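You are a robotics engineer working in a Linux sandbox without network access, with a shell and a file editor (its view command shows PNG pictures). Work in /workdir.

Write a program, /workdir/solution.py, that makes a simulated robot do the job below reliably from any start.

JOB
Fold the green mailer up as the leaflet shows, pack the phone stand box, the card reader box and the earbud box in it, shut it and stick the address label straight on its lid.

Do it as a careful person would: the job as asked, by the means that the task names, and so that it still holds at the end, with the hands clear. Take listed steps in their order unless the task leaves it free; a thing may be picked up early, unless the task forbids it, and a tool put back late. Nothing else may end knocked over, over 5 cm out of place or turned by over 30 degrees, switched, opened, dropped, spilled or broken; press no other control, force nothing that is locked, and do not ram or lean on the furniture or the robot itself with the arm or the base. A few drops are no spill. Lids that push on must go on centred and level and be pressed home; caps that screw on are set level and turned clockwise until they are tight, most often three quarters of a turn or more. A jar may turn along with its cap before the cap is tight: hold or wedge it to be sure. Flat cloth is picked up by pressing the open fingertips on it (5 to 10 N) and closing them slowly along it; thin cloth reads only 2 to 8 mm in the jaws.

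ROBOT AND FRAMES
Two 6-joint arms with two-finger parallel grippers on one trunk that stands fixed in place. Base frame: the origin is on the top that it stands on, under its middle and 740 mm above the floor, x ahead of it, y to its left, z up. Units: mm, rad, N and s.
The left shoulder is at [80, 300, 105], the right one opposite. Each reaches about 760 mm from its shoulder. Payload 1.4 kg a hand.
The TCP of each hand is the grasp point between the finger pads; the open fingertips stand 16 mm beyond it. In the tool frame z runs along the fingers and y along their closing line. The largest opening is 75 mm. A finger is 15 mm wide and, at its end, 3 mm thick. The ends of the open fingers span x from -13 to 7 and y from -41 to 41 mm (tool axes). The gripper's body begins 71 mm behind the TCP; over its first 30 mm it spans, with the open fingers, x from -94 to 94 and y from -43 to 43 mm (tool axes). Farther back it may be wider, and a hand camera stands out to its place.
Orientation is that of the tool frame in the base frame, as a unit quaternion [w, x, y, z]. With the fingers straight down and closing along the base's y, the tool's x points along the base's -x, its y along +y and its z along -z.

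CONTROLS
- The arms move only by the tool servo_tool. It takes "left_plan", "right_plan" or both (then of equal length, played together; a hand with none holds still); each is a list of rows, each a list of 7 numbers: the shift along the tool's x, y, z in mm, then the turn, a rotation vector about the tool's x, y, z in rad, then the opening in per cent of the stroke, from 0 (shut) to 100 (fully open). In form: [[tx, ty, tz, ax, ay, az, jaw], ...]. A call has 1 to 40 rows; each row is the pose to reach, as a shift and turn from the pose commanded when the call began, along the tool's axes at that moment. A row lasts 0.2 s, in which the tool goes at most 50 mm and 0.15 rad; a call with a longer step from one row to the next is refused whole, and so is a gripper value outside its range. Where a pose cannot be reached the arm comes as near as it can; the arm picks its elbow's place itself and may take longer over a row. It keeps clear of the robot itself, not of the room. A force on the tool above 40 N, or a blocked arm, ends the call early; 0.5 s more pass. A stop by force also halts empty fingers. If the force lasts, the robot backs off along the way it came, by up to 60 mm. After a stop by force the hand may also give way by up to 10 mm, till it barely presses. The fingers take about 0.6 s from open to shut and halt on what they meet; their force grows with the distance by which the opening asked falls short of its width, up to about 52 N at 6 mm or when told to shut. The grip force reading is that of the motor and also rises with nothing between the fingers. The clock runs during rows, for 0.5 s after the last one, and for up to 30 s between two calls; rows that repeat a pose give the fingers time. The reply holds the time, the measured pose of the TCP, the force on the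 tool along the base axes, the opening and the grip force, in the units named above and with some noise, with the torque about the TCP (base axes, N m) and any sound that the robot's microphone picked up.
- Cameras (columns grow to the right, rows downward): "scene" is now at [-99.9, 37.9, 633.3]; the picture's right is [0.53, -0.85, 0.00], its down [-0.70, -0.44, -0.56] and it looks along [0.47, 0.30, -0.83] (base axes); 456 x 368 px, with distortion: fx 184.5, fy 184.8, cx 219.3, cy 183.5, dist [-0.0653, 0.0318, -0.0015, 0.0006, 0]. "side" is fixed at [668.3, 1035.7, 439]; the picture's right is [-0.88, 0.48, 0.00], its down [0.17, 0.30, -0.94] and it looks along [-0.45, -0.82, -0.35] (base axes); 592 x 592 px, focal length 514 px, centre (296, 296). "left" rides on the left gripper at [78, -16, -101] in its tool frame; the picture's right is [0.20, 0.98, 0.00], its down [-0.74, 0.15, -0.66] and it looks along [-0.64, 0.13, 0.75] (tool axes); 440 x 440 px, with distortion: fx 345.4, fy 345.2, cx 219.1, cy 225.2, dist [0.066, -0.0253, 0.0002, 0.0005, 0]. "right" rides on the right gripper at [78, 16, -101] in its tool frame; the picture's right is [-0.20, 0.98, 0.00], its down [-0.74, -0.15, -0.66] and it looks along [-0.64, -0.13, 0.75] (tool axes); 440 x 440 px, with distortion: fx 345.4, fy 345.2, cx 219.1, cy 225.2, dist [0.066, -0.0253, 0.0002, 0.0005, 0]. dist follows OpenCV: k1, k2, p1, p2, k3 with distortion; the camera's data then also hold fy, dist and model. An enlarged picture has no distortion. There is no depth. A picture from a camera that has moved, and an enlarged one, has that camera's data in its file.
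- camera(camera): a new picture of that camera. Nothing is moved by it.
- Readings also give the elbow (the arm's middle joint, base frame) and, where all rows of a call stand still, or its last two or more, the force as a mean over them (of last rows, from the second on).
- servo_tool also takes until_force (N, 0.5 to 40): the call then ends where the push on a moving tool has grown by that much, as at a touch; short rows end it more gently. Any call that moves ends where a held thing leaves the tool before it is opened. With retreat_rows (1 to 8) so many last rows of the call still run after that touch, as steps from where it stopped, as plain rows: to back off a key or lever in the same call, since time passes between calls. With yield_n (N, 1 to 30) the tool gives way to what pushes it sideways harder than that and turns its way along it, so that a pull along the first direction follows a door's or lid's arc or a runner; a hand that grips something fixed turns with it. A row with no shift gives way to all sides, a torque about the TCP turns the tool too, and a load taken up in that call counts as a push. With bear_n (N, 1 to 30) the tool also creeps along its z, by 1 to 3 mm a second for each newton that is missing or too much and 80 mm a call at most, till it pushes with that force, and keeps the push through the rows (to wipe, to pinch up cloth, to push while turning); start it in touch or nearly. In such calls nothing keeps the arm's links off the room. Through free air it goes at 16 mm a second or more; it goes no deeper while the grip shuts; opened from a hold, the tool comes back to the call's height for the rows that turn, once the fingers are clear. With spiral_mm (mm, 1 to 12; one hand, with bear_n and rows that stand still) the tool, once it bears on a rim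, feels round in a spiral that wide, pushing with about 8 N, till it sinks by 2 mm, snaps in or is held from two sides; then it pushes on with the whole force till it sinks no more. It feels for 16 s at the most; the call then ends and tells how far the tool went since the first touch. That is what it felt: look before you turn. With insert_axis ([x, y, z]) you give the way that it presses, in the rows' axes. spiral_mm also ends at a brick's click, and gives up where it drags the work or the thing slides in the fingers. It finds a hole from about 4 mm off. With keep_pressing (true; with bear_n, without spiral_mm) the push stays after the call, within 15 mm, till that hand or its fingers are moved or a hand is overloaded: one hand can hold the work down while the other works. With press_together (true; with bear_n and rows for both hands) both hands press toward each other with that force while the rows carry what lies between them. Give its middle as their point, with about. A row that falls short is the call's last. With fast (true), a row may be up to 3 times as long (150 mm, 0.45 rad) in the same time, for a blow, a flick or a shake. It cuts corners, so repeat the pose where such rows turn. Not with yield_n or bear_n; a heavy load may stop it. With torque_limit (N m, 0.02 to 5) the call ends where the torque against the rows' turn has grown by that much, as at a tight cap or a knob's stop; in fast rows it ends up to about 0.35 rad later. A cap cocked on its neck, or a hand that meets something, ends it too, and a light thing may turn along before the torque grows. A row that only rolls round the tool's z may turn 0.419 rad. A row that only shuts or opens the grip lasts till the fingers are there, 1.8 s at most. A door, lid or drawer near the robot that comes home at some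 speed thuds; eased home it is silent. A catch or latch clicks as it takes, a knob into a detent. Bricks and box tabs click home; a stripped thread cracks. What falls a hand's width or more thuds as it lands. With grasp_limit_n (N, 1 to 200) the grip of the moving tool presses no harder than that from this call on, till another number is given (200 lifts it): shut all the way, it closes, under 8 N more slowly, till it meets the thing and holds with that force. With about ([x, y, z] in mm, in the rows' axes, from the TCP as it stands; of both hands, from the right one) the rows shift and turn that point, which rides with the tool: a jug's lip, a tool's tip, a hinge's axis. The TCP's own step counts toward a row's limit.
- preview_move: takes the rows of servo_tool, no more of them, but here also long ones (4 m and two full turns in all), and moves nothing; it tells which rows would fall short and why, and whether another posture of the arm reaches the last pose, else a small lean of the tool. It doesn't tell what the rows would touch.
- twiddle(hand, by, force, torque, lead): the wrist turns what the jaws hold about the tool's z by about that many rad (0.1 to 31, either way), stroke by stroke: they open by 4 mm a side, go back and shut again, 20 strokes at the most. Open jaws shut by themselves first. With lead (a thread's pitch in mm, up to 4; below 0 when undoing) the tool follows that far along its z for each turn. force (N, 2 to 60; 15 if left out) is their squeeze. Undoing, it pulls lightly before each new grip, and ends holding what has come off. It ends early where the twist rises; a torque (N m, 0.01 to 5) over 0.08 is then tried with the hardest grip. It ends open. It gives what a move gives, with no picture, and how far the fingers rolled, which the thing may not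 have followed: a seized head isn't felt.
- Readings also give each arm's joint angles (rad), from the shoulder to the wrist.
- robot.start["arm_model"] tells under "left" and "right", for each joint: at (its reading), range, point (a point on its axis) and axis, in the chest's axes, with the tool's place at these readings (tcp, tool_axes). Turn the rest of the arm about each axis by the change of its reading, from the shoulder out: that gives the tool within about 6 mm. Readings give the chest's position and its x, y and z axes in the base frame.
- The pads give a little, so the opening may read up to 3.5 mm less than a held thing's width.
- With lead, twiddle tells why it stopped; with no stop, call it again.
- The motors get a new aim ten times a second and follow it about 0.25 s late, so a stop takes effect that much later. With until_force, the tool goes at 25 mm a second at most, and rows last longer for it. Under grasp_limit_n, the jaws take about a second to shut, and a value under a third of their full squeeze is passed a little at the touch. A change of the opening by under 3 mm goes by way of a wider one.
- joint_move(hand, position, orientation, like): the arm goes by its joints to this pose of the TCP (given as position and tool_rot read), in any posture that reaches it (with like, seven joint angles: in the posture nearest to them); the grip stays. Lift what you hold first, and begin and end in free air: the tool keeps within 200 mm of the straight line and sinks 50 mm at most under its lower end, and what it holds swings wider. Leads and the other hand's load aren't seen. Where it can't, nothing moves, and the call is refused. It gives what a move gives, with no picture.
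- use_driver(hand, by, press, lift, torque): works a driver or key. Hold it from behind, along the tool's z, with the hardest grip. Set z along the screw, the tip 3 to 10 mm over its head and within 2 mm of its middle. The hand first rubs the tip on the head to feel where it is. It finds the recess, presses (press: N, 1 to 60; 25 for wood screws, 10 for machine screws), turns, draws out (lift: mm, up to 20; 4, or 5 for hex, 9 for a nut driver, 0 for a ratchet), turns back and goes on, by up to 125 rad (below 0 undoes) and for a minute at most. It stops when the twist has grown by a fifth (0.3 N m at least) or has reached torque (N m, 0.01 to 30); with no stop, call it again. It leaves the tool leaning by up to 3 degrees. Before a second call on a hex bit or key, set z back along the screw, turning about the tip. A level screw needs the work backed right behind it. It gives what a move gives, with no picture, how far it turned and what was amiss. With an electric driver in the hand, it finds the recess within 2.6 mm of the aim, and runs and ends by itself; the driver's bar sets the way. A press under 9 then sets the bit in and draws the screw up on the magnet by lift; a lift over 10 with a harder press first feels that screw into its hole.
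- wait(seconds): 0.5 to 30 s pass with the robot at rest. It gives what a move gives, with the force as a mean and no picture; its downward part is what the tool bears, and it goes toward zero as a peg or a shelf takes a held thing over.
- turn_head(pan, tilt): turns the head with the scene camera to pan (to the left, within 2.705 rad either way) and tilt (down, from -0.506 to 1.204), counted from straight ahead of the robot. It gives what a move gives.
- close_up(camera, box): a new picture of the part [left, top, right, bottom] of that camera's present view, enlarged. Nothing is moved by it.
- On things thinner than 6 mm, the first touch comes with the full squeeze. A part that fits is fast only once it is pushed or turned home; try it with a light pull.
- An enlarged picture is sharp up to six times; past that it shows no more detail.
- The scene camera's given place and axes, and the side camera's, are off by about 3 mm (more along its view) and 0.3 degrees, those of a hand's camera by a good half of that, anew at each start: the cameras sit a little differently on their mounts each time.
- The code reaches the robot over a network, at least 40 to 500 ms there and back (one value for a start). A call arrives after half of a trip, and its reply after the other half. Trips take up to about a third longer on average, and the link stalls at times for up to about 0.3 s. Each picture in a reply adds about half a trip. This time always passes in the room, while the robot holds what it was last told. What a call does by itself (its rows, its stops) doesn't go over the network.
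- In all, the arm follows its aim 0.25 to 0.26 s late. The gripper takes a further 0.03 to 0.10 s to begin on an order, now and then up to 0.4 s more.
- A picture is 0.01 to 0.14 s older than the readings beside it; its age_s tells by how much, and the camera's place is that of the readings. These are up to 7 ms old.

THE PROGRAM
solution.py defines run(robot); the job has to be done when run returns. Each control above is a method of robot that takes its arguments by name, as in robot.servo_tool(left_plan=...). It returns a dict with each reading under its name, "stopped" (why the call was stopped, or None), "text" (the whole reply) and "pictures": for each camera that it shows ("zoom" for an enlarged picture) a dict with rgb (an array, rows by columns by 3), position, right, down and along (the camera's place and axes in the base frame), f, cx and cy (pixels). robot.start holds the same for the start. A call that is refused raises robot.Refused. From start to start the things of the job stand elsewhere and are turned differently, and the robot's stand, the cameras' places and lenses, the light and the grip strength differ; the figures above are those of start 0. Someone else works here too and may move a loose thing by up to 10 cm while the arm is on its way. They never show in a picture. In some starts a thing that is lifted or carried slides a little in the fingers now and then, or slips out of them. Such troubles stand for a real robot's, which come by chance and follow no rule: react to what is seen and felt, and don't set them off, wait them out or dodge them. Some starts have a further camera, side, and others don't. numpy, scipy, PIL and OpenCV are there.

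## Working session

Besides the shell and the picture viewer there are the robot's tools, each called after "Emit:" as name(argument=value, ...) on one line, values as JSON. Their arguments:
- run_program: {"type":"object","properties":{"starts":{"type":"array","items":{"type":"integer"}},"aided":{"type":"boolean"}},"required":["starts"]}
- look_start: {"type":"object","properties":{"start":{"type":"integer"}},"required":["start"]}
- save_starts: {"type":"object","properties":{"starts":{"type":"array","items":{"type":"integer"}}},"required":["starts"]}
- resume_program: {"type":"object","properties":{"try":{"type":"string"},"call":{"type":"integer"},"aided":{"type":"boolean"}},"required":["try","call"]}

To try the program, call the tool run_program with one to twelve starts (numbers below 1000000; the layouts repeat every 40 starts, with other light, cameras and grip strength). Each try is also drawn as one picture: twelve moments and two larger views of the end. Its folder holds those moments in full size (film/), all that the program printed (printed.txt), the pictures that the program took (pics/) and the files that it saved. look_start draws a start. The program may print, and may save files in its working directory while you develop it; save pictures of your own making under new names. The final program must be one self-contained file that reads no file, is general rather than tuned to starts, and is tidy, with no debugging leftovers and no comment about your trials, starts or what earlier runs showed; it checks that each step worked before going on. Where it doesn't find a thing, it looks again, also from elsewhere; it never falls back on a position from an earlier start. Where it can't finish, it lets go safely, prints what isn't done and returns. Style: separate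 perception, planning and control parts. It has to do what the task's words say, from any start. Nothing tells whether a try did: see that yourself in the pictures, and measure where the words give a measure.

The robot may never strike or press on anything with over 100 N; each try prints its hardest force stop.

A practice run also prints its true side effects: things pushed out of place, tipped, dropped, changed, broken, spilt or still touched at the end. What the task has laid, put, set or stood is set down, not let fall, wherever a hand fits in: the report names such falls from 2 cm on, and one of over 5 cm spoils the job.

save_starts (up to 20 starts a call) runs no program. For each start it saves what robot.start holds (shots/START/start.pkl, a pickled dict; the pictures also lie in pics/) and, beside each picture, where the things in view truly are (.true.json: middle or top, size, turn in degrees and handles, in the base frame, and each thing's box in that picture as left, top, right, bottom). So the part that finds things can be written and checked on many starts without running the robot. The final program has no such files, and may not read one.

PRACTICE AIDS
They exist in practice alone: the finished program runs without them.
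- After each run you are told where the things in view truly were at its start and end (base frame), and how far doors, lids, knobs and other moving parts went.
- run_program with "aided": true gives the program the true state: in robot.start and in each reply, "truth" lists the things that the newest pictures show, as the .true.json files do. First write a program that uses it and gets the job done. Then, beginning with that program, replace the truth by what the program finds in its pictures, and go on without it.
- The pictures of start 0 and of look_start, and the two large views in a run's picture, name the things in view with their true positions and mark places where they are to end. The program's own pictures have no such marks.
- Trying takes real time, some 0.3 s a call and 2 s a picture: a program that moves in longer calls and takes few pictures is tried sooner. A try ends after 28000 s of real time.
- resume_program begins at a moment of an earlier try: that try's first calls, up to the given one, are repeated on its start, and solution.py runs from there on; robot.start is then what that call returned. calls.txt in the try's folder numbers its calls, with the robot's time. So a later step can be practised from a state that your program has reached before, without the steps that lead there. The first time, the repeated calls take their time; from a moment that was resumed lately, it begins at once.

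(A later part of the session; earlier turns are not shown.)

```bash
cd /workdir; cat dev/p5_moves.py
```

```text
# ----------------------------------------------------------------------------
# Planning, part 3: the folds as stations in the mailer's frame
# ----------------------------------------------------------------------------

SIDES = {"+": 1, "-": -1}
OVERFOLD = 151.0
PRESS = 25.0  # N with which the card is held on the table
BITE = 17.0  # how far from a free edge a panel is pushed
# Flaps that are first lifted by a pinch: their length, and the places along the crease where an edge can be had.
FLAPS = {"front": (65.0, (-75, -50, -25, 25, 50, 75)), "inner+": (65.5, (0,)), "inner-": (65.5, (0,))}


def rest_after(angle):
    """Where a crease comes to rest after it has been bent to an angle for a moment."""
    return 5 + max(angle - 17, 0) / 1.8


def outward(name):
    """The way from a flat panel's crease to its free edge."""
    return np.cross(EZ, PANELS[name].axis)


def bearing_of(v):
    return np.degrees(np.arctan2(v[1], v[0]))


def face(name, angles, flat):
    """Where a flat place on a panel's outer face lies at these angles, and the way into the card there."""
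    T = panel_poses(np.eye(4), angles)[name]
    return apply(T, (flat[0], flat[1], 0)), T[:3, 2]


def moved(poses, by):
    """The poses shifted by a vector, or each by its own."""
    poses = poses.copy()
    poses[:, :3, 3] += by
    return poses


def wall_at(angles, wall, angle):
    """The angles with a wall folded. Far over, the floor's corners bend its ears back."""
    back = -np.interp(angle, (118, 128, 149, 158), (0, 22, 45, 71))
    return {**angles, wall: angle, **{f"{wall} ear{tag}": min(back, angles.get(f"{wall} ear{tag}", 0)) for tag in SIDES}}


def side_at(angles, tag, outer, roll):
    """The angles with an outer wall raised and its inner wall rolled over by so much in all, which draws the other walls upright."""
    ears = {ear: max(angles.get(ear, 0), outer) for ear in ("front ear" + tag, "back ear" + tag)}
    inner, walls = min(0.75 * roll, 90), {"front": 90, "back": 90} if roll > 95 else {}
    return {**angles, **ears, **walls, "outer" + tag: outer, "top" + tag: roll - inner, "inner" + tag: inner}


def poke(name, angles, flat, short=0.0, axes_=ANY_AXES, by_edge=False, **more):
    """A station at which the shut fingertips push on a panel's outer face, or stand short of it.

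    By a free edge, fingers that would not get under the panel push on that edge with their flank."""
    point, push = face(name, angles, flat)
    poses, fits = touching(axes_, point, push), axes_[:, :, 2] @ push > (-0.5 if push[2] > 0.4 else -0.2)
    if by_edge:
        edge, tip = face(name, angles, flat + BITE * outward(name)[:2])[0], tip_corners(0, 0)
        along, hinge = unit(edge - point), unit(np.cross(edge - point, push))
        flank = tip + (np.vstack([finger_points(0, side)[1] for side in (1, -1)]) - tip) * np.clip(edge[2] - 4, 6, BITE) / 21
        ahead = np.einsum("nij,ni->nj", axes_, np.cross(axes_[:, :, 2], hinge))
        low, high = (corners[(ahead @ corners.T).argmax(1)] for corners in (tip, flank))
        ridge = np.einsum("nij,nj->ni", axes_, low - high)
        slope = np.degrees(np.arctan2(-ridge @ push, -ridge @ along))
        on_edge = poses_at(axes_, edge, high)
        on_edge[:, :3, 3] += np.outer((point - on_edge[:, :3] @ [1, 0, TIP - 8, 1]) @ hinge, hinge)
        poses = np.where((slope > 0)[:, None, None], on_edge, poses)
        fits = (slope < 80) & (slope > -130) & (np.abs(axes_[:, :, 2] @ hinge) < 0.8)
        more.setdefault("grip", (name,))
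        push = unit(push - along * max(push[2] - 0.3, 0) * 1.6)
    away = unit(push * [1, 1, 0]) if push[2] > 0 and by_edge else push
    return Station(moved(poses, -short * away), 0.0, angles, touch=(name,), push=None if short else push,
                   spot=(1, 0, TIP), bias=np.where(fits, 0.0, np.inf), **more)


def pinch(name, angles, along, most):
    """Lifts a flat flap: one fingertip presses the card down by the crease, the other takes the edge round."""
    panel, u, length = PANELS[name], outward(name), FLAPS[name][0]
    opening, inner = length + 9.5, panel.pivot * [1, 1, 0] + along * panel.axis - 4.5 * u
    lean, flip = grid(np.radians(np.arange(-24, 25, 8)), (1, -1))
    upright = np.array([rot(u * a) @ axes(-EZ, y=u * f) for a, f in zip(lean, flip)])
    flaps = (name, panel.parent, "outer+", "outer-")

    def at(roll, height, width, **more):
        turned = rot(panel.axis * np.radians(roll)) @ upright
        spots = np.c_[np.where(lean * flip > 0, -4, 6) * (lean != 0) + (lean == 0), -flip * width / 2, np.full(len(flip), TIP)]
        shape = {**angles, name: max(angles.get(name, 0), roll + 3)}
        return Station(poses_at(turned, inner + height * EZ, spots), width, shape, touch=("table", *flaps), grip=(name,), **more)

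    return [at(0, 60, opening, bias=12 * lean ** 2 + (55 - most) / 4, tag="above"), at(0, 14, opening, keep=True, tag="near"),
            at(-6, 8, opening, keep=True), at(0, CARD, opening, keep=True, tag="down", press=PRESS)] + \
        [at(roll, CARD, length + 4, keep=True, tag="lift", press=PRESS) for roll in np.linspace(0, most, 6)[1:]]


def by_wall(angles, states):
    """Takes the front wall between the fingers and leads the mailer through some states, each a tag, a place and angles."""
    along, lean, flip = grid(np.arange(-75, 76, 25), np.radians(np.arange(-48, 49, 12)), (1, -1))
    turned = np.array([rot(EX * a) @ axes(-EZ, y=EX * f) for a, f in zip(lean, flip)])
    poses = poses_at(turned, np.c_[np.full(len(lean), HALF_X), along, np.full(len(lean), 28)], (0, 0, TIP))
    held = Station(poses, CARD, {**angles, "front": 90}, grip=("front", "front ear+", "front ear-"))

    def astride(shape, **more):
        wide = np.clip(24 + 66 * np.cos(np.radians(shape["front"])), 30, FULL)
        at = moved(poses, (wide / 2 - 9 - 6 * (shape["front"] > 75)) * EX - 6 * (shape["front"] < 60) * EZ)
        return held.like(at, opening=wide, angles=shape, tag="astride", **more), held.like(moved(at, 55 * EZ), opening=wide, angles=shape, tag="above", **more)

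    stations = [*astride(angles)[::-1], held.like(poses, tag="grip")]
    stations[0].keep, stations[0].bias = False, 3 * lean ** 2 + np.abs(along) / 100
    for tag, place, shape in states:
        T = turn_about(PANELS["front"].pivot, PANELS["front"].axis * np.radians(shape["front"] - 90))
        stations.append(held.like(T @ poses, place=place, angles=shape, tag=tag, touch=("table",)))
    return stations + list(astride({**shape, "front": 90 if states[0][0] == "over" else max(angles["front"], 45)}, place=place))


def slide_by_wall(angles, start, goal):
    distance, turn = gap(start, goal)
    count = 1 + int(max(distance / 50, turn / 0.2))
    return by_wall(angles, [("slide", blend(start, goal, (i + 1) / count), {**angles, "front": 90}) for i in range(count)])


def bend_front(angles, place, most):
    states = [("over", place, wall_at(angles, "front", a)) for a in np.linspace(90, most, 5)[1:]]
    return by_wall(angles, states + [("upright", place, {**angles, "front": 90, "front ear+": -18, "front ear-": -18})])


def crease_back(angles, place, most):
    """Tips the floor up round the back crease, and sets it down again with the back wall at the angle it has kept."""
    def tipped(tag, angle, back):
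        T = place @ turn_about(PANELS["back"].pivot, -PANELS["back"].axis * np.radians(angle))
        return tag, T, {**angles, "back": back, "front": 90 - min(angle / 4, 12)}

    rest = rest_after(most)
    return by_wall(angles, [tipped("up", a, a) for a in np.linspace(0, most, 7)[1:]] + [tipped("down", a, rest) for a in np.linspace(rest, 0, 4)])


def curl_side(angles, tag):
    """Pushes a lifted inner wall over till it takes the outer wall up with it."""
    name, s = "inner" + tag, SIDES[tag]
    first = angles.get("outer" + tag, 0), angles.get("top" + tag, 0) + angles.get(name, 0)
    stations = drawn_back(poke(name, angles, (0, s * (240 - BITE)), short=12, by_edge=True, grip=(), tag="near"), 40)
    for outer, roll, y in ((0, 0, 240 - BITE), (2, 36, 240 - BITE), (6, 50, 221), (15, 55, 214), (37, 44, 210), (60, 38, 208), (80, 35, 208)):
        shape = side_at(angles, tag, max(outer, first[0]), max(roll, first[1]))
        stations.append(poke(name, shape, (0, s * y), by_edge=y > 215))
    return stations


def drawn_back(station, by):
    """A station and, before it, the same tool poses drawn back along the fingers."""
    first = station.like(moved(station.poses, -by * station.poses[:, :3, 2]), bias=station.bias, keep=False, tag="above")
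    return [first, station.like(station.poses, tag=station.tag)]


def fold_back(angles, along, reach):
    """Folds the creased back wall far over by pushing on the lid just beyond its crease; the lid leads a little."""
    contact, first, name = (-reach, along), angles["back"], "lid" if reach > 128 else "back"
    stations = drawn_back(poke(name, angles, contact, short=8, tag="near"), 50)
    for a in np.linspace(first, OVERFOLD, 2 + int((OVERFOLD - first) / 12)):
        lead = min(0.22 * min(a - first, 9 + 0.46 * a), 2.1 * (OVERFOLD - a))
        stations.append(poke(name, {**wall_at(angles, "back", a), "lid": lead * (name == "lid")}, contact))
    return stations


def fold_ear(angles, name, goal=138.0):
    """Pushes an ear round, low down, where the push hardly bends its wall."""
    flat, first = (78 * (1 if "front" in name else -1), 147 * SIDES[name[-1]]), angles.get(name, 0)
    stations = [poke(name, angles, flat, short=14, tag="near")]
    return stations + [poke(name, {**angles, name: a}, flat) for a in np.linspace(first, goal, 2 + int((goal - first) / 22))]


def fold_wing(angles, name, goal):
    """Pushes a wing round; the lid gives a little to the push."""
    flat, first = (-180, 134 * SIDES[name[-1]]), angles.get(name, 0)
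    stations = [poke(name, angles, flat, short=16, tag="near"), poke(name, angles, flat)]
    for a in np.linspace(first, goal, 2 + int((goal - first) / 22))[1:]:
        stations.append(poke(name, {**angles, name: a, "lid": angles.get("lid", 0) + 7 * np.cos(np.radians(a))}, flat))
    return stations


def bend_tuck(angles, s):
    """Takes the tuck flap by one side, bends it, and swings the lid forward by it."""
    lean, flip = grid(np.radians(np.arange(-40, 41, 10)), (1, -1))
    grips = poses_at(np.array([rot(EZ * a) @ axes(-s * EY, y=EZ * f) for a, f in zip(lean, flip)]), np.array([-281, s * 70, CARD / 2]), (1, 0, TIP))
    first = angles.get("lid", 0), angles.get("tuck", 0)

    def at(lid, tuck, opening=CARD, out=0, **more):
        shape = {**angles, "lid": lid, "tuck": tuck}
        return Station(panel_poses(np.eye(4), shape)["tuck"] @ moved(grips, s * out * EY), opening, shape, grip=("tuck", "lid"), keep=True, **more)

    stations = [at(*first, 44, 50, tag="above", bias=2 * lean ** 2), at(*first, 44, tag="astride"), at(*first, tag="grip")]
    stations[0].keep = False
    stations += [at(first[0], tuck, tag="bend") for tuck in np.linspace(first[1], 98, 5)[1:]]
    stations += [at(lid, tuck, tag="swing") for lid, tuck in ((18, 78), (36, 58), (54, 50))]
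    return stations + [at(24, 50, tag="back"), at(24, 50, 22, tag="astride"), at(24, 50, 22, 40, tag="above")]


def tuck_in(angles, side):
    """One fingertip bends the tuck flap in. The other comes to bear on the lid, and takes it down once the flap is in the box."""
    lean, y = grid(np.radians(np.arange(-48, 49, 8)), (-40, -20, 0, 20, 40))
    first = angles.get("lid", 0), angles.get("tuck", 0)

    def at(lid, tuck, slope=None, opening=None, short=0.0, by="tuck", **more):
        shape = {**angles, "lid": lid, "tuck": tuck}
        (point, push), (rear, down) = face("tuck", shape, (-281, 0)), face("lid", shape, (-214, 0))
        across = unit(point - rear) if slope is None else rot(EY * np.radians(slope)) @ EX
        opening = np.linalg.norm(point - rear) if opening is None else opening
        turned = np.array([rot(across * a) @ axes(np.cross(EY, across), y=side * across) for a in lean])
        finger, point, push = (side, point, push) if by == "tuck" else (-side, rear, down)
        poses = moved(touching(turned, point - short * push, push, opening, finger), np.outer(y, EY))
        return Station(poses, opening, shape, touch=("tuck", "lid"), grip=("tuck", "lid") if tuck > 80 else (),
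                       spot=tip_corners(opening, finger).mean(0), keep=True, **more)

    stations = [at(*first, 0, 70, short=18, bias=3 * lean ** 2 + np.abs(y) / 40, tag="near")]
    stations[0].keep = False
    stations += [at(first[0] + (48 - first[0]) * t, first[1] + (88 - first[1]) * t, 0, 70 - 16 * t, tag="bend") for t in (0, 0.33, 0.67, 1)]
    stations += [at(lid, tuck, tag="bend") for lid, tuck in ((52, 102), (57, 116), (65, 116), (73, 116))]
    stations += [at(74, 108, 22, 52, by="lid", tag="free"), at(76, 103, 6, 66, by="lid", tag="free"), at(83, 97, 4, 66, by="lid", tag="free")]
    return stations + [at(90, 90, 4, 66, by="lid", tag="shut"), at(90, 90, 4, 66, short=45, by="lid", tag="off")]


LABEL_BEND = (0, 15.3, 0)  # the label's overhang bends about this line along its x


def carry_label(angles, source, targets, corner):
    """Takes the label by a corner of its overhang, peels it off and lays it at one of some poses, all in the mailer's frame.

    The fingers lie in the plane of the overhang, bent up. The far edge droops and sticks first, so they come down in an arc round that."""
    bearing, flip, up, lay, target = grid(np.arange(-80, 81, 10), (90, -90), np.radians((0, 12, 24, 36, 48, 58)), np.radians((12, 24, 36)), np.arange(len(targets)))
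    grips, targets = poses_at(tool_axes(bearing - 90, 0, flip), np.array([34 * corner, 35, 0]), (1, 0, TIP)), np.array(targets)[target]
    taken, laid = (T @ np.array([turn_about(LABEL_BEND, EX * a) for a in turns]) @ grips for T, turns in ((source, up), (targets, lay)))
    under = moved(taken, np.outer(np.sin(up), 4 * source[:3, 1] - 19.7 * EZ) + EZ)
    length, back = LABEL_BEND[1] + LABEL.size[1] / 2, -laid[:, :3, 2]
    bias = (bearing / 70) ** 2 + (up - 0.35) ** 2 + 2 * lay + target * 0.1

    def lowered(height):
        return moved(laid, (height + 1) * EZ - (length - np.sqrt(length ** 2 - np.clip(height - 10, 0, 45) ** 2)) * targets[:, :3, 1])

    stations = [Station(moved(under, 28 * source[:3, 1] + 5 * EZ), 32.0, angles, bias=bias, tag="above")]
    stations += [Station(poses, opening, angles, grip=("label", "lid"), keep=True, tag=tag) for poses, opening, tag in (
        (under, 32.0, "under"), (taken, 0.0, "take"), (moved(taken, 40 * EZ), 0.0, "peel"), (moved(taken, 90 * EZ), 0.0, "peel"),
        *((lowered(height), 0.0, "lay") for height in (90, 55, 45, 35, 20, 0)),
        (moved(laid, 5 * EZ), 10.0, "open"), (moved(laid, 5 * EZ + 28 * back), 10.0, "off"), (moved(laid, 25 * EZ + 50 * back), 10.0, "off"))]
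    stations[5].swing = np.inf
    return stations


def roll_side(angles, tag, side):
    """One fingertip rolls the inner wall over and down while the other comes to back the outer wall."""
    name, s = "inner" + tag, SIDES[tag]
    lean, x = grid(np.radians(np.arange(-36, 37, 6)), (-10, 0, 10, 20))
    walls = (name, "top" + tag, "outer" + tag, "front ear" + tag, "back ear" + tag)
    first = angles.get("outer" + tag, 0), angles.get("top" + tag, 0) + angles.get(name, 0)

    def at(outer, roll, tilt, short=0.0, **more):
        shape = side_at(angles, tag, outer, roll)
        tilt = np.radians(tilt)
        across = s * np.cos(tilt) * EY - np.sin(tilt) * EZ
        point, push = face(name, shape, (0, s * np.interp(roll, (60, 150), (224, 213))))
        back, back_push = face("outer" + tag, shape, (0, s * 150))
        opening = min(FULL, (back - point) @ back_push / (across @ back_push) + np.interp(roll, (60, 125, 180), (14, 3, 0)))
        turned = np.array([rot(across * s * a) @ axes(np.cross(across, s * EX), y=-side * across) for a in lean])
        corners = finger_points(opening, side)[0]
        poses = touching(turned, point - short * push, push, opening, side)
        return Station(moved(poses, np.outer(x, EX)), opening, shape, touch=walls, grip=walls if roll > 115 else (),
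                       push=None if short else push, spot=corners.mean(0), **more)

    start = np.clip(112 - sum(first), 30, 60)
    stations = [at(*first, start, short=16, bias=2 * lean ** 2 + np.abs(x) / 20, tag="near")]
    for share, outer, roll in ((0, *first), (0.3, 72, 32), (0.6, 88, 52), (0.8, 90, 76), (1, 90, 100)):
        stations.append(at(max(outer, first[0]), max(roll, first[1]), start + (26 - start) * share, keep=True))
    stations += [at(90, roll, tilt, keep=True) for roll, tilt in ((118, 20), (135, 14), (150, 8), (165, 3))]
    stations.append(at(90, 180, 0, keep=True, tag="squeeze"))
    last = stations[-1]
    return stations + [last.like(last.poses, opening=26.0, tag="open"), last.like(moved(last.poses, 24 * EZ + 12 * EX), opening=26.0, tag="off")]


def transfer(angles, size, source, targets, rise):
    """Takes a box across its width from one pose to one of some others, over which it comes down by a shift, all in the mailer's frame."""
    turn, lean, target = grid(np.arange(4) if size[0] < 60 else (0, 2), np.radians(np.arange(-45, 46, 9)), np.arange(len(targets)))
    grips = poses_at(np.array([rot(EZ * t * np.pi / 2) @ rot(EY * a) @ axes(-EZ, y=EY) for t, a in zip(turn, lean)]),
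                     np.outer(4 + 6 * np.abs(lean), EZ), (1, 0, TIP))
    taken, put = source @ grips, np.array(targets)[target] @ grips
    wide, snug = min(size[1] + 22, FULL), size[1] + 9
    return [Station(moved(taken, 45 * EZ), wide, angles, bias=5 * lean ** 2 + target * 0.02, tag="above")] + [
        Station(poses, opening, angles, touch=("table",), grip=("pile",), keep=True, tag=tag) for poses, opening, tag in (
            (taken, wide, "take"), (moved(taken, 40 * EZ), size[1], "lifted"), (moved(put, rise), size[1], "over"),
            (moved(put, 14 * EZ), size[1], "near"), (put, snug, "put"), (moved(put, rise), snug, "off"))]


HOLD_AXES = all_axes((90, 77, 64, 51, 40))[::2]


def hold_down(room, places, during, under="floor"):
    """Presses a panel down with the shut fingers at one of some places, the first being liked best, during another hand's stations."""
    places = [xy for xy in places if room.inland(apply(room.place, (*xy, 0))) > 8]
    if not places:
        return None
    height = face("lid", during[-1].angles, (-190, 0))[0][2] if under == "lid" else CARD
    poses = np.vstack([touching(HOLD_AXES, np.array([x, y, height]), -EZ) for x, y in places])
    bias = 3 * (1 + poses[:, 2, 2]) + np.repeat(np.arange(len(places)), len(HOLD_AXES)) * 0.5
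    picked = sorted({0, *np.linspace(len(during) // 2, len(during) - 1, 4).astype(int)})
    stations = []
    for each in (during[i] for i in picked[::-1]):
        T = panel_poses(np.eye(4), each.angles)["back" if under == "back" else "floor"]
        stations.append(Station(T @ poses, 0.0, each.angles, touch=(under, "outer+", "outer-", "table"),
                                bias=0.0 if stations else bias, keep=bool(stations), tag="down", press=PRESS))
        stations[-1].place = each.place
    return stations + [stations[-1].like(moved(poses, 14 * EZ), tag="near")]


def places(*each, sides=(1,)):
    return [flat_pose(x, y * side, np.radians(yaw) * side) for x, y, yaw in each for side in sides]


# Places for the mailer at which the arms' joints allow a move; some come with their mirror images.
BOTH = (1, -1)
FLAT_PLACES = places((355, 20, -20), (345, 35, -25), (320, 20, -20), (355, 80, -20), sides=BOTH) + places((310, 0, 0))
BACK_PLACES = places((365, -80, -20), (345, -110, -25), (335, -60, -80), (320, -80, -90), (365, -90, 0), sides=BOTH)
EAR_PLACES = places((310, 0, 0), (335, 0, 0)) + places((320, 20, -20), sides=BOTH)
SIDE_PLACES = {tag: places((280, 0, 140), (300, -50, 137), (300, 70, 152), (260, -40, 135), sides=[-s]) for tag, s in SIDES.items()}
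WING_PLACES = {tag: places((300, 0, 0), (300, 70, 0), (290, 90, 180), (280, -95, 150), (290, 60, -30), sides=[-s]) for tag, s in SIDES.items()}
PACK_PLACES = places((280, 0, -140), (290, 50, -100), (300, 90, -50), sides=BOTH)
LID_PLACES = places((345, -60, 30), (290, -110, 0), (345, -60, -122), (325, -125, -148), sides=BOTH)


class Plan:
    """Which hand works along which stations, and where the other holds the mailer."""

    def __init__(self, cost, hand, stations, holder=None):
        self.cost, self.hand, self.stations, self.holder = cost, hand, stations, holder


def other(hand):
    return HANDS[1 - HANDS.index(hand)]


def side_of(room, hand):
    """On which side of the mailer a hand works when the arms do not cross."""
    return np.sign(room.kins[hand].side * room.place[1, 1])


def plan_move(room, variants, holds=None):
    """The best of some variants of a move, each a list of stations, with either hand; None if there is none.

    holds(stations) gives the stations of the hand that keeps the mailer still meanwhile."""
    found = []
    for hand in HANDS:
        for stations in variants(side_of(room, hand)):
            cost = room.chain(hand, stations)
            if np.isfinite(cost):
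                found.append(Plan(cost, hand, stations))
    best = None
    for plan in sorted(found, key=lambda p: p.cost)[:5]:
        if best is not None and plan.cost > best.cost - 0.5:
            break
        if holds is not None:
            plan.holder = holds(plan.stations, side_of(room, plan.hand))
            plan.cost += 0.5 * room.chain(other(plan.hand), plan.holder, [room.sweep(plan.hand, plan.stations)]) if plan.holder else np.inf
        if plan.cost < (np.inf if best is None else best.cost):
            best = plan
    return best


def work_side(stations):
    """On which side of the mailer's middle line a move ends."""
    return 1 if apply(stations[-1].pose, (0, 0, TIP))[1] > 0 else -1


def plan_pinch(room, angles, name):
    for most in (55, 46, 38, 30):
        plan = plan_move(room, lambda side: [pinch(name, angles, along, most) for along in FLAPS[name][1]])
        if plan:
            return plan
    return None


def plan_fold_back(room, angles):
    """The lid sweeps over the floor, so the other hand holds the flat side wall next to the push."""
    def holds(stations, side):
        return hold_down(room, [(x, -side * y) for y in (120, 140, 160) for x in (10, 30, -15)], stations)
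    return plan_move(room, lambda side: [fold_back(angles, -side * along, reach) for along in (78, 45) for reach in (115, 146)], holds)


def plan_bend_front(room, angles):
    for most in (153, 149, 145):
        plan = plan_move(room, lambda side: [bend_front(angles, room.place, most)])
        if plan:
            return plan
    return None


def plan_crease_back(room, angles):
    def holds(stations, side):
        s = -work_side(stations)
        return hold_down(room, [(x, y * s) for x in (-82, -90) for y in (50, 80)], [each for each in stations if each.tag in ("grip", "up")], "back")

    if min(room.card_clearance(room.place, {**angles, "back": a}) for a in (4, 10, 20, 35, 55)) < 2:
        return None
    for most in (104, 96, 88):
        plan = plan_move(room, lambda side: [crease_back(angles, room.place, most)], holds)
        if plan:
            return plan
    return None


def plan_ear(room, angles, name):
    s = SIDES[name[-1]]
    return plan_move(room, lambda side: [fold_ear(angles, name)],
                     lambda stations, side: hold_down(room, [(0, 0), (0, -30 * s), (20, -30 * s), (0, -60 * s), (20, -60 * s)], stations))


def plan_side(room, angles, tag, variants):
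    """The other hand holds the floor, or the far side wall while that lies flat."""
    s = SIDES[tag]
    far = angles.get("outer" + ("-" if tag == "+" else "+"), 0)
    places = [(x, -y * s) for y in (20, 45, 70) for x in (0, 25)] + [(x, -125 * s) for x in (0, 25) if far < 10]
    return plan_move(room, variants, lambda stations, side: hold_down(room, places, stations))


def plan_curl(room, angles, tag):
    return plan_side(room, angles, tag, lambda side: [curl_side(angles, tag)])


def plan_roll(room, angles, tag):
    return plan_side(room, angles, tag, lambda side: [roll_side(angles, tag, finger) for finger in (1, -1)])


def plan_wing(room, angles, name, goal=160.0):
    s = SIDES[name[-1]]
    return plan_move(room, lambda side: [fold_wing(angles, name, goal)],
                     lambda stations, side: hold_down(room, [(x, -y * s) for y in (20, 50) for x in (20, 0, 35)], stations))


def plan_bend_tuck(room, angles):
    return plan_move(room, lambda side: [bend_tuck(angles, s) for s in (1, -1)])


def plan_tuck_in(room, angles):
    return plan_move(room, lambda side: [tuck_in(angles, finger) for finger in (1, -1)])


LABEL_SPOT = (-1.0, 17.0)  # where the leaflet has the label's middle


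def plan_label(room, angles, place, corner=1):
    """Plans to take the label from its place. The other hand holds it down while the first comes free."""
    height = face("lid", angles, (-190, 0))[0][2]
    targets = [flat_pose(*LABEL_SPOT, yaw, height) for yaw in (-np.pi / 2, np.pi / 2)]

    def holds(stations, side):
        off = np.sign(apply(stations[-4].pose, (0, 0, TIP))[:2] - LABEL_SPOT)
        return hold_down(room, [LABEL_SPOT - off * xy for xy in ((0, 0), (0, 33), (30, 0), (30, 33))], stations[-4:], "lid")
    return plan_move(room, lambda side: [carry_label(angles, inv(room.place) @ place @ shift(LABEL.foot * EZ), targets, corner)], holds)


def plan_slide(room, angles, goal):
    """Plans to move the mailer as far towards a place as one grip allows."""
    least = min(room.card_clearance(room.place, angles), 2)
    for share in (1, 0.75, 0.5, 0.3):
        end = blend(room.place, goal, share)
        if all(room.card_clearance(blend(room.place, end, t), angles) >= least for t in np.linspace(0.1, 1, 10)):
            plan = plan_move(room, lambda side: [slide_by_wall(angles, room.place, end)])
            if plan:
                return plan
    return None


def plan_transfer(room, angles, name, targets, rise=40 * EZ):
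    """Plans to put a box down at one of some poses in the base frame."""
    box, back = room.things[name], inv(room.place)

    def variants(side):
        stations = transfer(angles, box.size, back @ box.pose, [back @ T for T in targets], rise)
        stations[3].swing = np.inf
        return [stations]
    return plan_move(room.without(name), variants)


def plan_pack(room, angles, name):
    return plan_transfer(room, angles, name, [room.place @ PILE @ flat_pose(0, 0, yaw, room.filled) for yaw in (0, np.pi)], 12 * EX + (78 - room.filled) * EZ)


def lookouts(room, angles, hand, mount, aims, distances, rng, balls=(), count=400):
    """True joint angles, well clear of everything, at which a hand's camera looks down at one of some points."""
    turned = ANY_AXES[rng.integers(len(ANY_AXES), size=5 * count)]
    sight = unit(mount[:3, :3] @ [0, -0.25, 1])
    turned = turned[(turned @ sight)[:, 2] < -0.6][:count]
    spots = mount[:3, 3] + rng.uniform(*distances, (len(turned), 1)) * sight
    T = poses_at(turned, np.asarray(aims)[rng.integers(len(aims), size=len(turned))], spots)
    kin = room.kins[hand]
    q = kin.solve(T)[0]
    q = q[(kin.slack(T) > 0.1) & (np.abs(q[:, 4] - np.pi / 2) < 1.1) & (T[:, 2, 3] > 110)]
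    if not len(q):
        return q
    centres = arm_balls(kin, q, FULL)
    return q[np.minimum(clearance(centres, room.solids(angles)), robot_clearance(kin, centres, balls)) >= FAR - 1]


def blank_points(place, angles):
    return np.vstack([apply(T, np.c_[PANELS[name].outline, np.zeros(len(PANELS[name].outline))]) for name, T in panel_poses(place, angles).items()])


def distance_to_blank(xy, places):
    """How far some points lie from the flat blank at the nearest of some places."""
    points = np.c_[xy, np.zeros(len(xy))]
    return np.min([((apply(inv(place), points)[:, :2] @ FAN) - extents).max(1) for place in places for extents in CardShape.extents.values()], 0)


def parking(room, ground, name, places):
    """Poses on bare table where a box is out of the way of a blank at some places."""
    box, xy = room.things[name], np.column_stack(grid(np.arange(75, 700, 25), np.arange(-750, 751, 25)))
    away = distance_to_blank(xy, places) - box.radius
    free = np.min([np.linalg.norm(xy - thing.middle[:2], axis=1) - thing.radius for thing in room.things.values() if thing is not box], 0, initial=1e3)
    reach = np.min([np.abs(np.linalg.norm(xy - kin.base[:2], axis=1) - 300) for kin in room.kins.values()], 0)
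    cost = np.linalg.norm(xy - box.middle[:2], axis=1) / 400 + 4 * np.exp(-away / 35) + (reach / 130) ** 4
    cost[(ground.room_at(xy) < box.radius + 5) | (free < box.radius + 25) | (away < 20)] = np.inf
    return [flat_pose(*xy[i], yaw) for i in np.argsort(cost)[:30:3] if np.isfinite(cost[i]) for yaw in np.arange(4) * np.pi / 4]
```

```bash
cd /workdir; cat dev/p4_plan.py
```

```text
# ----------------------------------------------------------------------------
# Planning, part 1: what is in the way. Things are prisms, the robot is balls.
# ----------------------------------------------------------------------------

FAR = 25.0  # clearances are not told apart beyond this
PILE = flat_pose(7, 0, np.pi / 2, CARD)  # where the boxes are piled in the mailer


class Solid:
    """A convex outline drawn out along the z of a pose."""

    def __init__(self, T, outline, low, high):
        self.pose, self.outline, self.low, self.high = T, np.asarray(outline, float), low, high
        self.back = inv(T).astype(np.float32)
        self.normals = (FAN.T @ self.back[:2, :3]).astype(np.float32)
        self.extents = ((self.outline - self.back[:2, 3]) @ FAN).max(0).astype(np.float32)[:, None]
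        self.middle = apply(T, [*self.outline.mean(0), (low + high) / 2])
        self.radius = np.hypot(np.linalg.norm(self.outline - self.outline.mean(0), axis=1).max(), (high - low) / 2)

    @property
    def corners(self):
        return apply(self.pose, [(*xy, z) for xy in self.outline for z in (self.low, self.high)])

    def clearance(self, centres, radii):
        """Which balls come near, and how near."""
        rise = np.abs(centres @ self.back[2, :3] + (self.back[2, 3] - (self.low + self.high) / 2)) - (self.high - self.low) / 2
        near = np.flatnonzero(rise - radii < FAR)
        rise = rise[near]
        aside = (self.normals @ centres[near].T - self.extents).max(0)
        return near, np.where((rise > 0) & (aside > 0), np.hypot(rise, aside), np.maximum(rise, aside)) - radii[near]


def rectangle(length, width):
    return np.array([(1, 1), (-1, 1), (-1, -1), (1, -1)]) * [length / 2, width / 2]


class Box(Solid):
    """A box of a length, width and height that stands on the plane of its pose."""

    def __init__(self, T, size):
        super().__init__(T, rectangle(*size[:2]), 0, size[2])
        self.size = size


def card_solids(place, angles):
    return {name: Solid(T, PANELS[name].outline, 0, CARD) for name, T in panel_poses(place, angles).items()}


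def card_balls(place, angles):
    """Rows of centre and radius that cover the mailer roughly."""
    solids = card_solids(place, angles).values()
    return np.array([(*(solid.middle + (corner - solid.middle) * t), 22) for solid in solids for corner in solid.corners[::2] for t in (0.3, 0.65, 1)])


def hand_balls():
    """Rows of x, y, z in the tool frame with the jaws shut, radius, and the side of the finger that carries the ball."""
    balls = []
    for side in (1, -1):
        corners = finger_points(0, side).reshape(len(FINGER), 4, 3)
        for z in (TIP, 8, 0, -8, -16, -24, -33, -42, -51):
            section = np.array([[np.interp(-z, -FINGER[:, 0], corners[:, i, k]) for k in range(3)] for i in range(4)])
            points = section if z > -10 else [*section, section[[0, 2]].mean(0), section[[1, 3]].mean(0)]
            balls += [(*p, 0, side) for p in points]
        balls += [(x, side * 13, -58, 14, side) for x in (-82, -57, -31, -5)]
    balls += [(x, y, -68, 14, 0) for x in (-85, -57, -31, -5) for y in (-31, 0, 31)]
    balls += [(-44, 0, z, 34, 0) for z in (-100, -130, -160)] + [(-82, 0, -88, 22, 0)]
    return np.array(balls, float)


HAND = hand_balls()
ARM_RADII = np.array([20, 7, 7, 7, 7, 35, 35, 32, 36, 34, 34, 34, 34, 38, 46, 38, 38, 38, 40])
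TIP_RANGE = np.r_[TIP - HAND[:, 2], np.full(len(ARM_RADII), 120.0)]
# Balls are blown up the more, the farther they are from the fingertips, for the doubt in their place.
RADII = (np.r_[HAND[:, 3], ARM_RADII] + np.clip(TIP_RANGE / 25, 0, 4)).astype(np.float32)
IS_TIP = TIP_RANGE < 10
IS_FINGER = np.r_[HAND[:, 4] != 0, np.zeros(len(ARM_RADII), bool)] & (TIP_RANGE < 62)
COARSE = np.flatnonzero((RADII > 6) | (TIP_RANGE == 0) | (TIP_RANGE == 24) | (TIP_RANGE == 49))
POLE = np.array([(0, 0, 20, 48), (0, 0, 65, 38)] + [(-155 * t, 0, 100 + 430 * t, 24) for t in np.linspace(0, 1, 16)]
                + [(-160, 0, 570, 25), (-150, 0, 630, 75)], float)


def arm_balls(kin, q, opening):
    """Centres of the balls of hand and arm, for true joint angles."""
    T, places, turns = kin.chain(q)
    local = HAND[:, :3] + np.outer(HAND[:, 4], EY) * opening / 2
    camera = np.array([84, -17 * kin.side, -108])
    local = np.vstack([local, camera, np.linspace((56, -13 * kin.side, -109), (2, -5 * kin.side, -110), 4)])
    hand = local @ np.swapaxes(T[..., :3, :3], -1, -2) + T[..., None, :3, 3]
    shoulder, elbow, wrist, centre = (places[..., i, :] for i in range(1, 5))
    under = -kin.side * turns[..., 4, :]
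    fore = (wrist - elbow) / np.hypot(kin.FORE, kin.CRANK)
    crank = elbow + 58 * np.cross(fore, turns[..., 2, :]) + 25 * fore
    links = [centre - 55 * under, centre - 85 * under, (wrist + centre) / 2 - 35 * under, wrist]
    links += [wrist + (crank - wrist) * t for t in (0.2, 0.4, 0.6, 0.8, 1.0)] + [elbow]
    links += [elbow + (shoulder - elbow) * t for t in (0.25, 0.5, 0.75, 1.0)]
    return np.concatenate([hand, np.stack(links, -2)], -2).astype(np.float32)


def coarse(centres):
    """Rows of centre and radius that stand for an arm, in one pose or many, as an obstacle."""
    centres = centres[..., COARSE, :]
    return np.c_[centres.reshape(-1, 3), np.broadcast_to(np.maximum(RADII[COARSE], 10), centres.shape[:-1]).ravel()]


def distance_to_balls(points, balls):
    """How far each point lies from the nearest of some balls."""
    power = np.c_[-2 * balls[:, :3], (balls[:, :3] ** 2).sum(1) - (balls[:, 3] + 20) ** 2].T
    parts = np.array_split(np.c_[points, np.ones(len(points), np.float32)], 1 + len(points) * len(balls) // 200000)
    nearest = balls[np.concatenate([(part @ power).argmin(1) for part in parts])]
    return np.linalg.norm(points - nearest[:, :3], axis=1) - nearest[:, 3]


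def thinned(balls):
    """The same balls without those that nearly coincide with others."""
    return balls[np.unique(np.round(balls / [7, 7, 7, 2]), axis=0, return_index=True)[1]]


def clearance(centres, solids, touch=(), grip=()):
    """The least clearance of each of some arm poses from the table and some solids.

    The fingertips may touch what is named in `touch`, the whole fingers what is named in `grip`."""
    count = len(centres)
    flat, radii = centres.reshape(-1, 3), np.tile(RADII, count)
    least = np.minimum(flat[:, 2] - radii, FAR)
    if "table" in touch:
        least[np.tile(IS_TIP, count)] = FAR
    low, high = centres.min(0).min(0) - 60, centres.max(0).max(0) + 60
    for name, solid in solids.items():
        if np.linalg.norm(np.clip(solid.middle, low, high) - solid.middle) < solid.radius:
            near, free = solid.clearance(flat, radii)
            if name in touch or name in grip:
                free[(IS_FINGER if name in grip else IS_TIP)[near % len(RADII)]] = FAR
            least[near] = np.minimum(least[near], free)
    return least.reshape(count, -1).min(1)


def ball_clearance(centres, balls):
    """The least clearance of each of some arm poses from some lists of balls."""
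    free = distance_to_balls(centres[:, COARSE].reshape(-1, 3), np.vstack(balls).astype(np.float32))
    return (free.reshape(len(centres), -1) - np.maximum(RADII[COARSE], 10)).min(1)


def load_clearance(T, load, solids, balls=()):
    """The least clearance of some points of the tool frame, in each of some tool poses."""
    points = (load @ np.swapaxes(T[:, :3, :3], 1, 2) + T[:, None, :3, 3]).reshape(-1, 3).astype(np.float32)
    balls = np.vstack([POLE, *balls])
    least = np.minimum(points[:, 2], (np.linalg.norm(points[:, None] - balls[:, :3], axis=2) - balls[:, 3]).min(1))
    for solid in solids.values():
        near, free = solid.clearance(points, np.zeros(len(points)))
        least[near] = np.minimum(least[near], free)
    return np.minimum(least.reshape(len(T), -1).min(1), FAR)


def robot_clearance(kin, centres, balls=()):
    """How far each arm pose keeps from the pole and some balls, and its hand from its own foot plate and upper arm."""
    mine = COARSE[COARSE < len(HAND) + 7]
    plate = np.float32([(kin.base[0] + 5, kin.base[1] + y, 20) for y in np.linspace(-130, 130, 7)])
    column = np.concatenate([centres[:, -4:], np.broadcast_to(plate, (len(centres), *plate.shape))], 1)
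    distance = np.linalg.norm(centres[:, mine, None] - column[:, None], axis=-1) - np.float32([48, 48, 48, 68] + [50] * len(plate))
    return np.minimum((distance.min(2) - RADII[mine]).min(1), ball_clearance(centres, [POLE, *balls]))


# ----------------------------------------------------------------------------
# Planning, part 2: choosing tool poses and ways through free air
# ----------------------------------------------------------------------------

def tool_axes(bearing, dip, roll=0.0):
    """Tool axes for fingers that point along a bearing and dip under the level, all in degrees.

    With no roll the camera is uppermost and the jaws close levelly; at 90 they close in the upright plane."""
    a, b, c = (np.radians(v)[..., None] for v in np.broadcast_arrays(*map(np.float64, (bearing, dip, roll))))
    ahead = np.cos(a) * EX + np.sin(a) * EY
    z, up = np.cos(b) * ahead - np.sin(b) * EZ, np.sin(b) * ahead + np.cos(b) * EZ
    x = np.cos(c) * up + np.sin(c) * np.cross(z, up)
    return np.stack([x, np.cross(z, x), z], -1).reshape(-1, 3, 3)


def grid(*values):
    return [v.ravel() for v in np.meshgrid(*values, indexing="ij")]


def all_axes(dips):
    """Tool axes spread evenly over all bearings and rolls."""
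    bearings = [np.linspace(0, 360, max(1, int(26 * np.cos(np.radians(dip)))), endpoint=False) for dip in dips]
    return np.vstack([tool_axes(*grid(b, dip, np.arange(0, 360, 18))) for b, dip in zip(bearings, dips)])


ANY_AXES = all_axes((90, 77, 64, 51, 38, 25, 12))


def poses_at(axes_, point, spot):
    """The tool poses with these axes that put a spot of the tool at a point."""
    T = np.zeros((len(axes_), 4, 4))
    T[:, :3, :3], T[:, 3, 3] = axes_, 1
    T[:, :3, 3] = point - (axes_ @ np.asarray(spot, float)[..., None])[..., 0]
    return T


def tip_corners(opening, side):
    """Corners of one fingertip, or with side 0 of both."""
    return np.vstack([finger_points(opening, s)[0] for s in ((side,) if side else (1, -1))])


def touching(axes_, point, push, opening=0.0, side=0):
    """The tool poses in which a fingertip, pushing along a direction, just meets a face at a point."""
    corners = tip_corners(opening, side)
    lead = ((push @ axes_) @ (corners - corners.mean(0)).T).max(1)
    return poses_at(axes_, point - lead[:, None] * push, corners.mean(0))


class Station:
    """One stop of a move: the tool poses to choose from, in the mailer's frame, and what holds there."""

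    def __init__(self, poses, opening, angles, touch=(), grip=(), push=None, spot=(0, 0, TIP), bias=0.0, tag=None, keep=False, press=0.0):
        self.poses, self.opening, self.angles = poses, opening, angles
        self.touch, self.grip, self.push, self.spot, self.tag = touch, grip, push, np.array(spot, float), tag
        self.bias = np.broadcast_to(bias, len(poses))
        self.keep = keep  # the choice made at the station before holds here too
        self.place = None  # where the mailer lies by then, if it is moved
        self.press = press  # how hard the fingertips are pressed down
        self.swing = 1.2  # how far a joint may turn on the way here
        self.pose = None

    def like(self, poses, **changes):
        other = Station(poses, self.opening, self.angles, self.touch, self.grip, None, self.spot, keep=True)
        other.__dict__.update(changes)
        return other


class Room:
    """The arms' models, the mailer's place and the other things, as a plan sees them."""

    def __init__(self, kins, place, things):
        self.kins, self.place, self.things = kins, place, things
        self.table, self.fixtures = np.float32(rectangle(2000, 2000)), {}
        self.filled = 0.0  # how high the boxes are piled in the mailer
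        self.caution = 0.0  # how much more room the arms leave the robot

    def solids(self, angles, place=None):
        place = self.place if place is None else place
        pile = {"pile": Box(place @ PILE, (100, 55, self.filled))} if self.filled else {}
        return {**self.fixtures, **self.things, **pile, **card_solids(place, angles)}

    def at(self, place):
        """The same room with the mailer lying elsewhere."""
        room = copy.copy(self)
        room.place = place
        return room

    def without(self, *names):
        room = copy.copy(self)
        room.things = {name: thing for name, thing in self.things.items() if name not in names}
        return room

    def inland(self, point):
        """How far a point lies within the table's edge."""
        return cv2.pointPolygonTest(self.table, (float(point[0]), float(point[1])), True)

    def card_clearance(self, place, angles):
        """How far the mailer keeps from tipping off the table and from the other things, and its raised parts from the robot."""
        fixed = np.vstack([POLE, [(*kin.base[:2], z, r) for kin in self.kins.values() for z, r in ((45, 50), (105, 68))]])
        loose = [np.linspace(thing.corners, np.roll(thing.corners, 2, 0), 5).reshape(-1, 3) for thing in self.things.values()]
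        loose = np.vstack([np.zeros((0, 3)), *loose, *[np.maximum(points * [1, 1, 0.5], points * [1, 1, 0]) for points in loose]])
        points = blank_points(place, angles)
        least = min(self.inland(apply(place, (-20, 0, 0))) - 40, FAR, *(
            solid.clearance(points, np.zeros(len(points)))[1].min(initial=FAR) for solid in self.fixtures.values()))
        for solid in card_solids(place, angles).values():
            balls = np.vstack([np.c_[loose, np.zeros(len(loose))], fixed[:len(fixed) * (solid.corners[:, 2].max() > 12)]])
            least = solid.clearance(balls[:, :3], balls[:, 3])[1].min(initial=least)
        return least

    def place_at(self, station):
        return self.place if station.place is None else station.place

    def rate(self, hand, station, which, balls=()):
        """The cost of some of a station's poses, endless where they cannot be taken, and their joint angles."""
        kin, T = self.kins[hand], self.place_at(station) @ station.poses[which]
        q, slack = kin.solve(T)[0], kin.slack(T)
        cost = np.full(len(T), np.inf)
        ok = np.flatnonzero((slack > 0.04) & (np.abs(q[:, 4] - np.pi / 2) < 1.35) & np.isfinite(station.bias[which]))
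        if len(ok):
            centres = arm_balls(kin, q[ok], station.opening)
            free = clearance(centres, self.solids(station.angles, station.place), station.touch, station.grip)
            ok, centres, free = ok[free > 0], centres[free > 0], free[free > 0]
        if len(ok):
            if station.press:
                centres = arm_balls(kin, q[ok] + kin.yielding(q[ok], -station.press * EZ, station.spot), station.opening)
            apart = robot_clearance(kin, centres, balls) - self.caution
            cost[ok] = np.where(apart > 0, 3 * np.exp(-free / 5) + 3 * np.exp(-np.abs(apart) / 9), np.inf)
            cost[ok] += 2 * np.exp(-slack[ok] / 0.08) + station.bias[which][ok]
        return cost, q

    def chain(self, hand, stations, balls=(), turn=0.42):
        """Picks one pose at each station so that the tool turns little between them. Returns the cost."""
        trail, which, total, q = [], None, None, None
        for before, station in zip([None] + stations, stations):
            if before is None:
                which, origin = np.arange(len(station.poses)), None
                total, q = self.rate(hand, station, which, balls)
            elif station.keep:
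                cost, q_now = self.rate(hand, station, which, balls)
                origin, total, q = np.arange(len(which)), total + np.where(np.abs(q_now - q).max(1) < station.swing, cost, np.inf), q_now
            else:
                a, b = before.poses[which, :3, :3].reshape(-1, 9), station.poses[:, :3, :3].reshape(-1, 9)
                apart = np.sqrt(np.maximum(3 - a @ b.T, 0))
                which = np.flatnonzero(apart.min(0) < turn)
                cost, q_now = self.rate(hand, station, which, balls)
                which, cost, q_now = (v[np.isfinite(cost)] for v in (which, cost, q_now))
                apart = apart[:, which]
                jump = np.abs(q[:, None, 3:] - q_now[None, :, 3:]).max(2)
                ways = np.where((apart < turn) & (jump < 0.8), total[:, None] + 6 * apart ** 2 + 2 * jump ** 2, np.inf)
                origin, total, q = ways.argmin(0), ways.min(0) + cost, q_now
            best = np.argsort(total)[:250]
            best = best[np.isfinite(total[best])]
            if not len(best):
                self.stuck, self.trail = len(trail), trail
                return np.inf
            which, total, q = which[best], total[best], q[best]
            trail.append((which, None if origin is None else origin[best]))
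        at = 0
        for station, (which, origin) in zip(stations[::-1], trail[::-1]):
            station.pose = station.poses[which[at]]
            at = None if origin is None else origin[at]
        return total[0] / len(stations)

    def sweep(self, hand, stations):
        """The balls that an arm passes through at its chosen poses."""
        kin = self.kins[hand]
        return thinned(np.vstack([coarse(arm_balls(kin, kin.solve(self.place_at(s) @ s.pose)[0], s.opening)) for s in stations]))


def route(kin, start, goal, openings, solids, balls, rng, caution, load=None):
    """True joint angles and jaw openings to pass through from start to goal in free air, or None.

    A tree of free ways grows from either end till the two meet. The load is points of what the hand carries, in the tool frame."""
    swings, ends = np.array([450, 450, 400, 300, 220, 130]), np.array([start, goal])

    def free(q, opening):
        centres = arm_balls(kin, q, opening)
        least = np.minimum(clearance(centres, solids), robot_clearance(kin, centres, balls) - 6 - caution)
        return least if load is None else np.minimum(least, load_clearance(kin.forward(q), load, solids, balls))

    def advance(a, b, jaws):
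        """The free part of the straight way between two postures, and whether that is all of it."""
        q = np.linspace(a, b, 2 + int(np.abs(a - b) @ swings / 22))
        wanted = np.minimum((at_ends - 1.5 + np.abs(q[:, None] - ends) @ swings / 30).min(1), 13)
        for first in range(0, len(q), 20):
            part = slice(first, first + 20)
            blocked = np.any([free(q[part], jaw) < wanted[part] for jaw in set(jaws)], 0)
            if blocked.any():
                return q[:first + blocked.argmax()], False
        return q, True

    def aim(end, count):
        """A posture to grow towards: at first one that is drawn back or raised, later any."""
        q = trees[end][rng.integers(len(trees[end])) * (count > 5)][0]
        if count < 6 or rng.random() < 0.4:
            T = kin.forward(q)
            way = (60 * EZ - 30 * T[:3, 2], -70 * T[:3, 2], 150 * EZ)[count // 2] if count < 6 else rng.normal(40 * EZ, 70)
            q = kin.solve(shift(way) @ T)[0]
        else:
            q = q + (ends[1 - end] - q) * rng.random() + rng.normal((0, -0.25, 0, 0, 0, 0), (0.5, 0.4, 0.5, 0.6, 0.6, 0.7))
        return np.clip(q, np.maximum(kin.low + 0.06, [-9, -9, -9, -9, 0.22, -9]), np.minimum(kin.high - 0.06, [9, 9, 9, 9, 2.92, 9]))

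    def nearest(tree, q):
        return tree[np.argmin([np.linalg.norm((node[0] - q) * swings) for node in tree])]

    def branch(node):
        return [node] + branch(node[2]) if node else []

    at_ends = np.array([free(ends[[end]], openings[end])[0] for end in (0, 1)])
    trees = [[(ends[end], openings[end], None)] for end in (0, 1)]
    way = [trees[0][0], trees[1][0]] if advance(start, goal, openings)[1] else None
    for count in range(700 * (way is None)):
        end = count % 2
        target = aim(end, count)
        parent = nearest(trees[end], target)
        q, whole = advance(parent[0], target, [openings[end]])
        if whole or len(q) > 4:
            trees[end].append((q[-1 if whole else -2], openings[end], parent))
            pair = [trees[end][-1], nearest(trees[1 - end], trees[end][-1][0])]
            q, whole = advance(pair[1][0], pair[0][0], openings)
            if whole:
                way = branch(pair[end])[::-1] + branch(pair[1 - end])
                break
            if len(q) > 4:
                trees[1 - end].append((q[-2], openings[1 - end], pair[1]))
    stops, at = [], 0
    while way and at < len(way) - 1:
        at = next(i for i in range(len(way) - 1, at, -1) if i == at + 1 or advance(way[at][0], way[i][0], (way[at][1], way[i][1]))[1])
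        stops.append(way[at][:2])
    return stops or None
```

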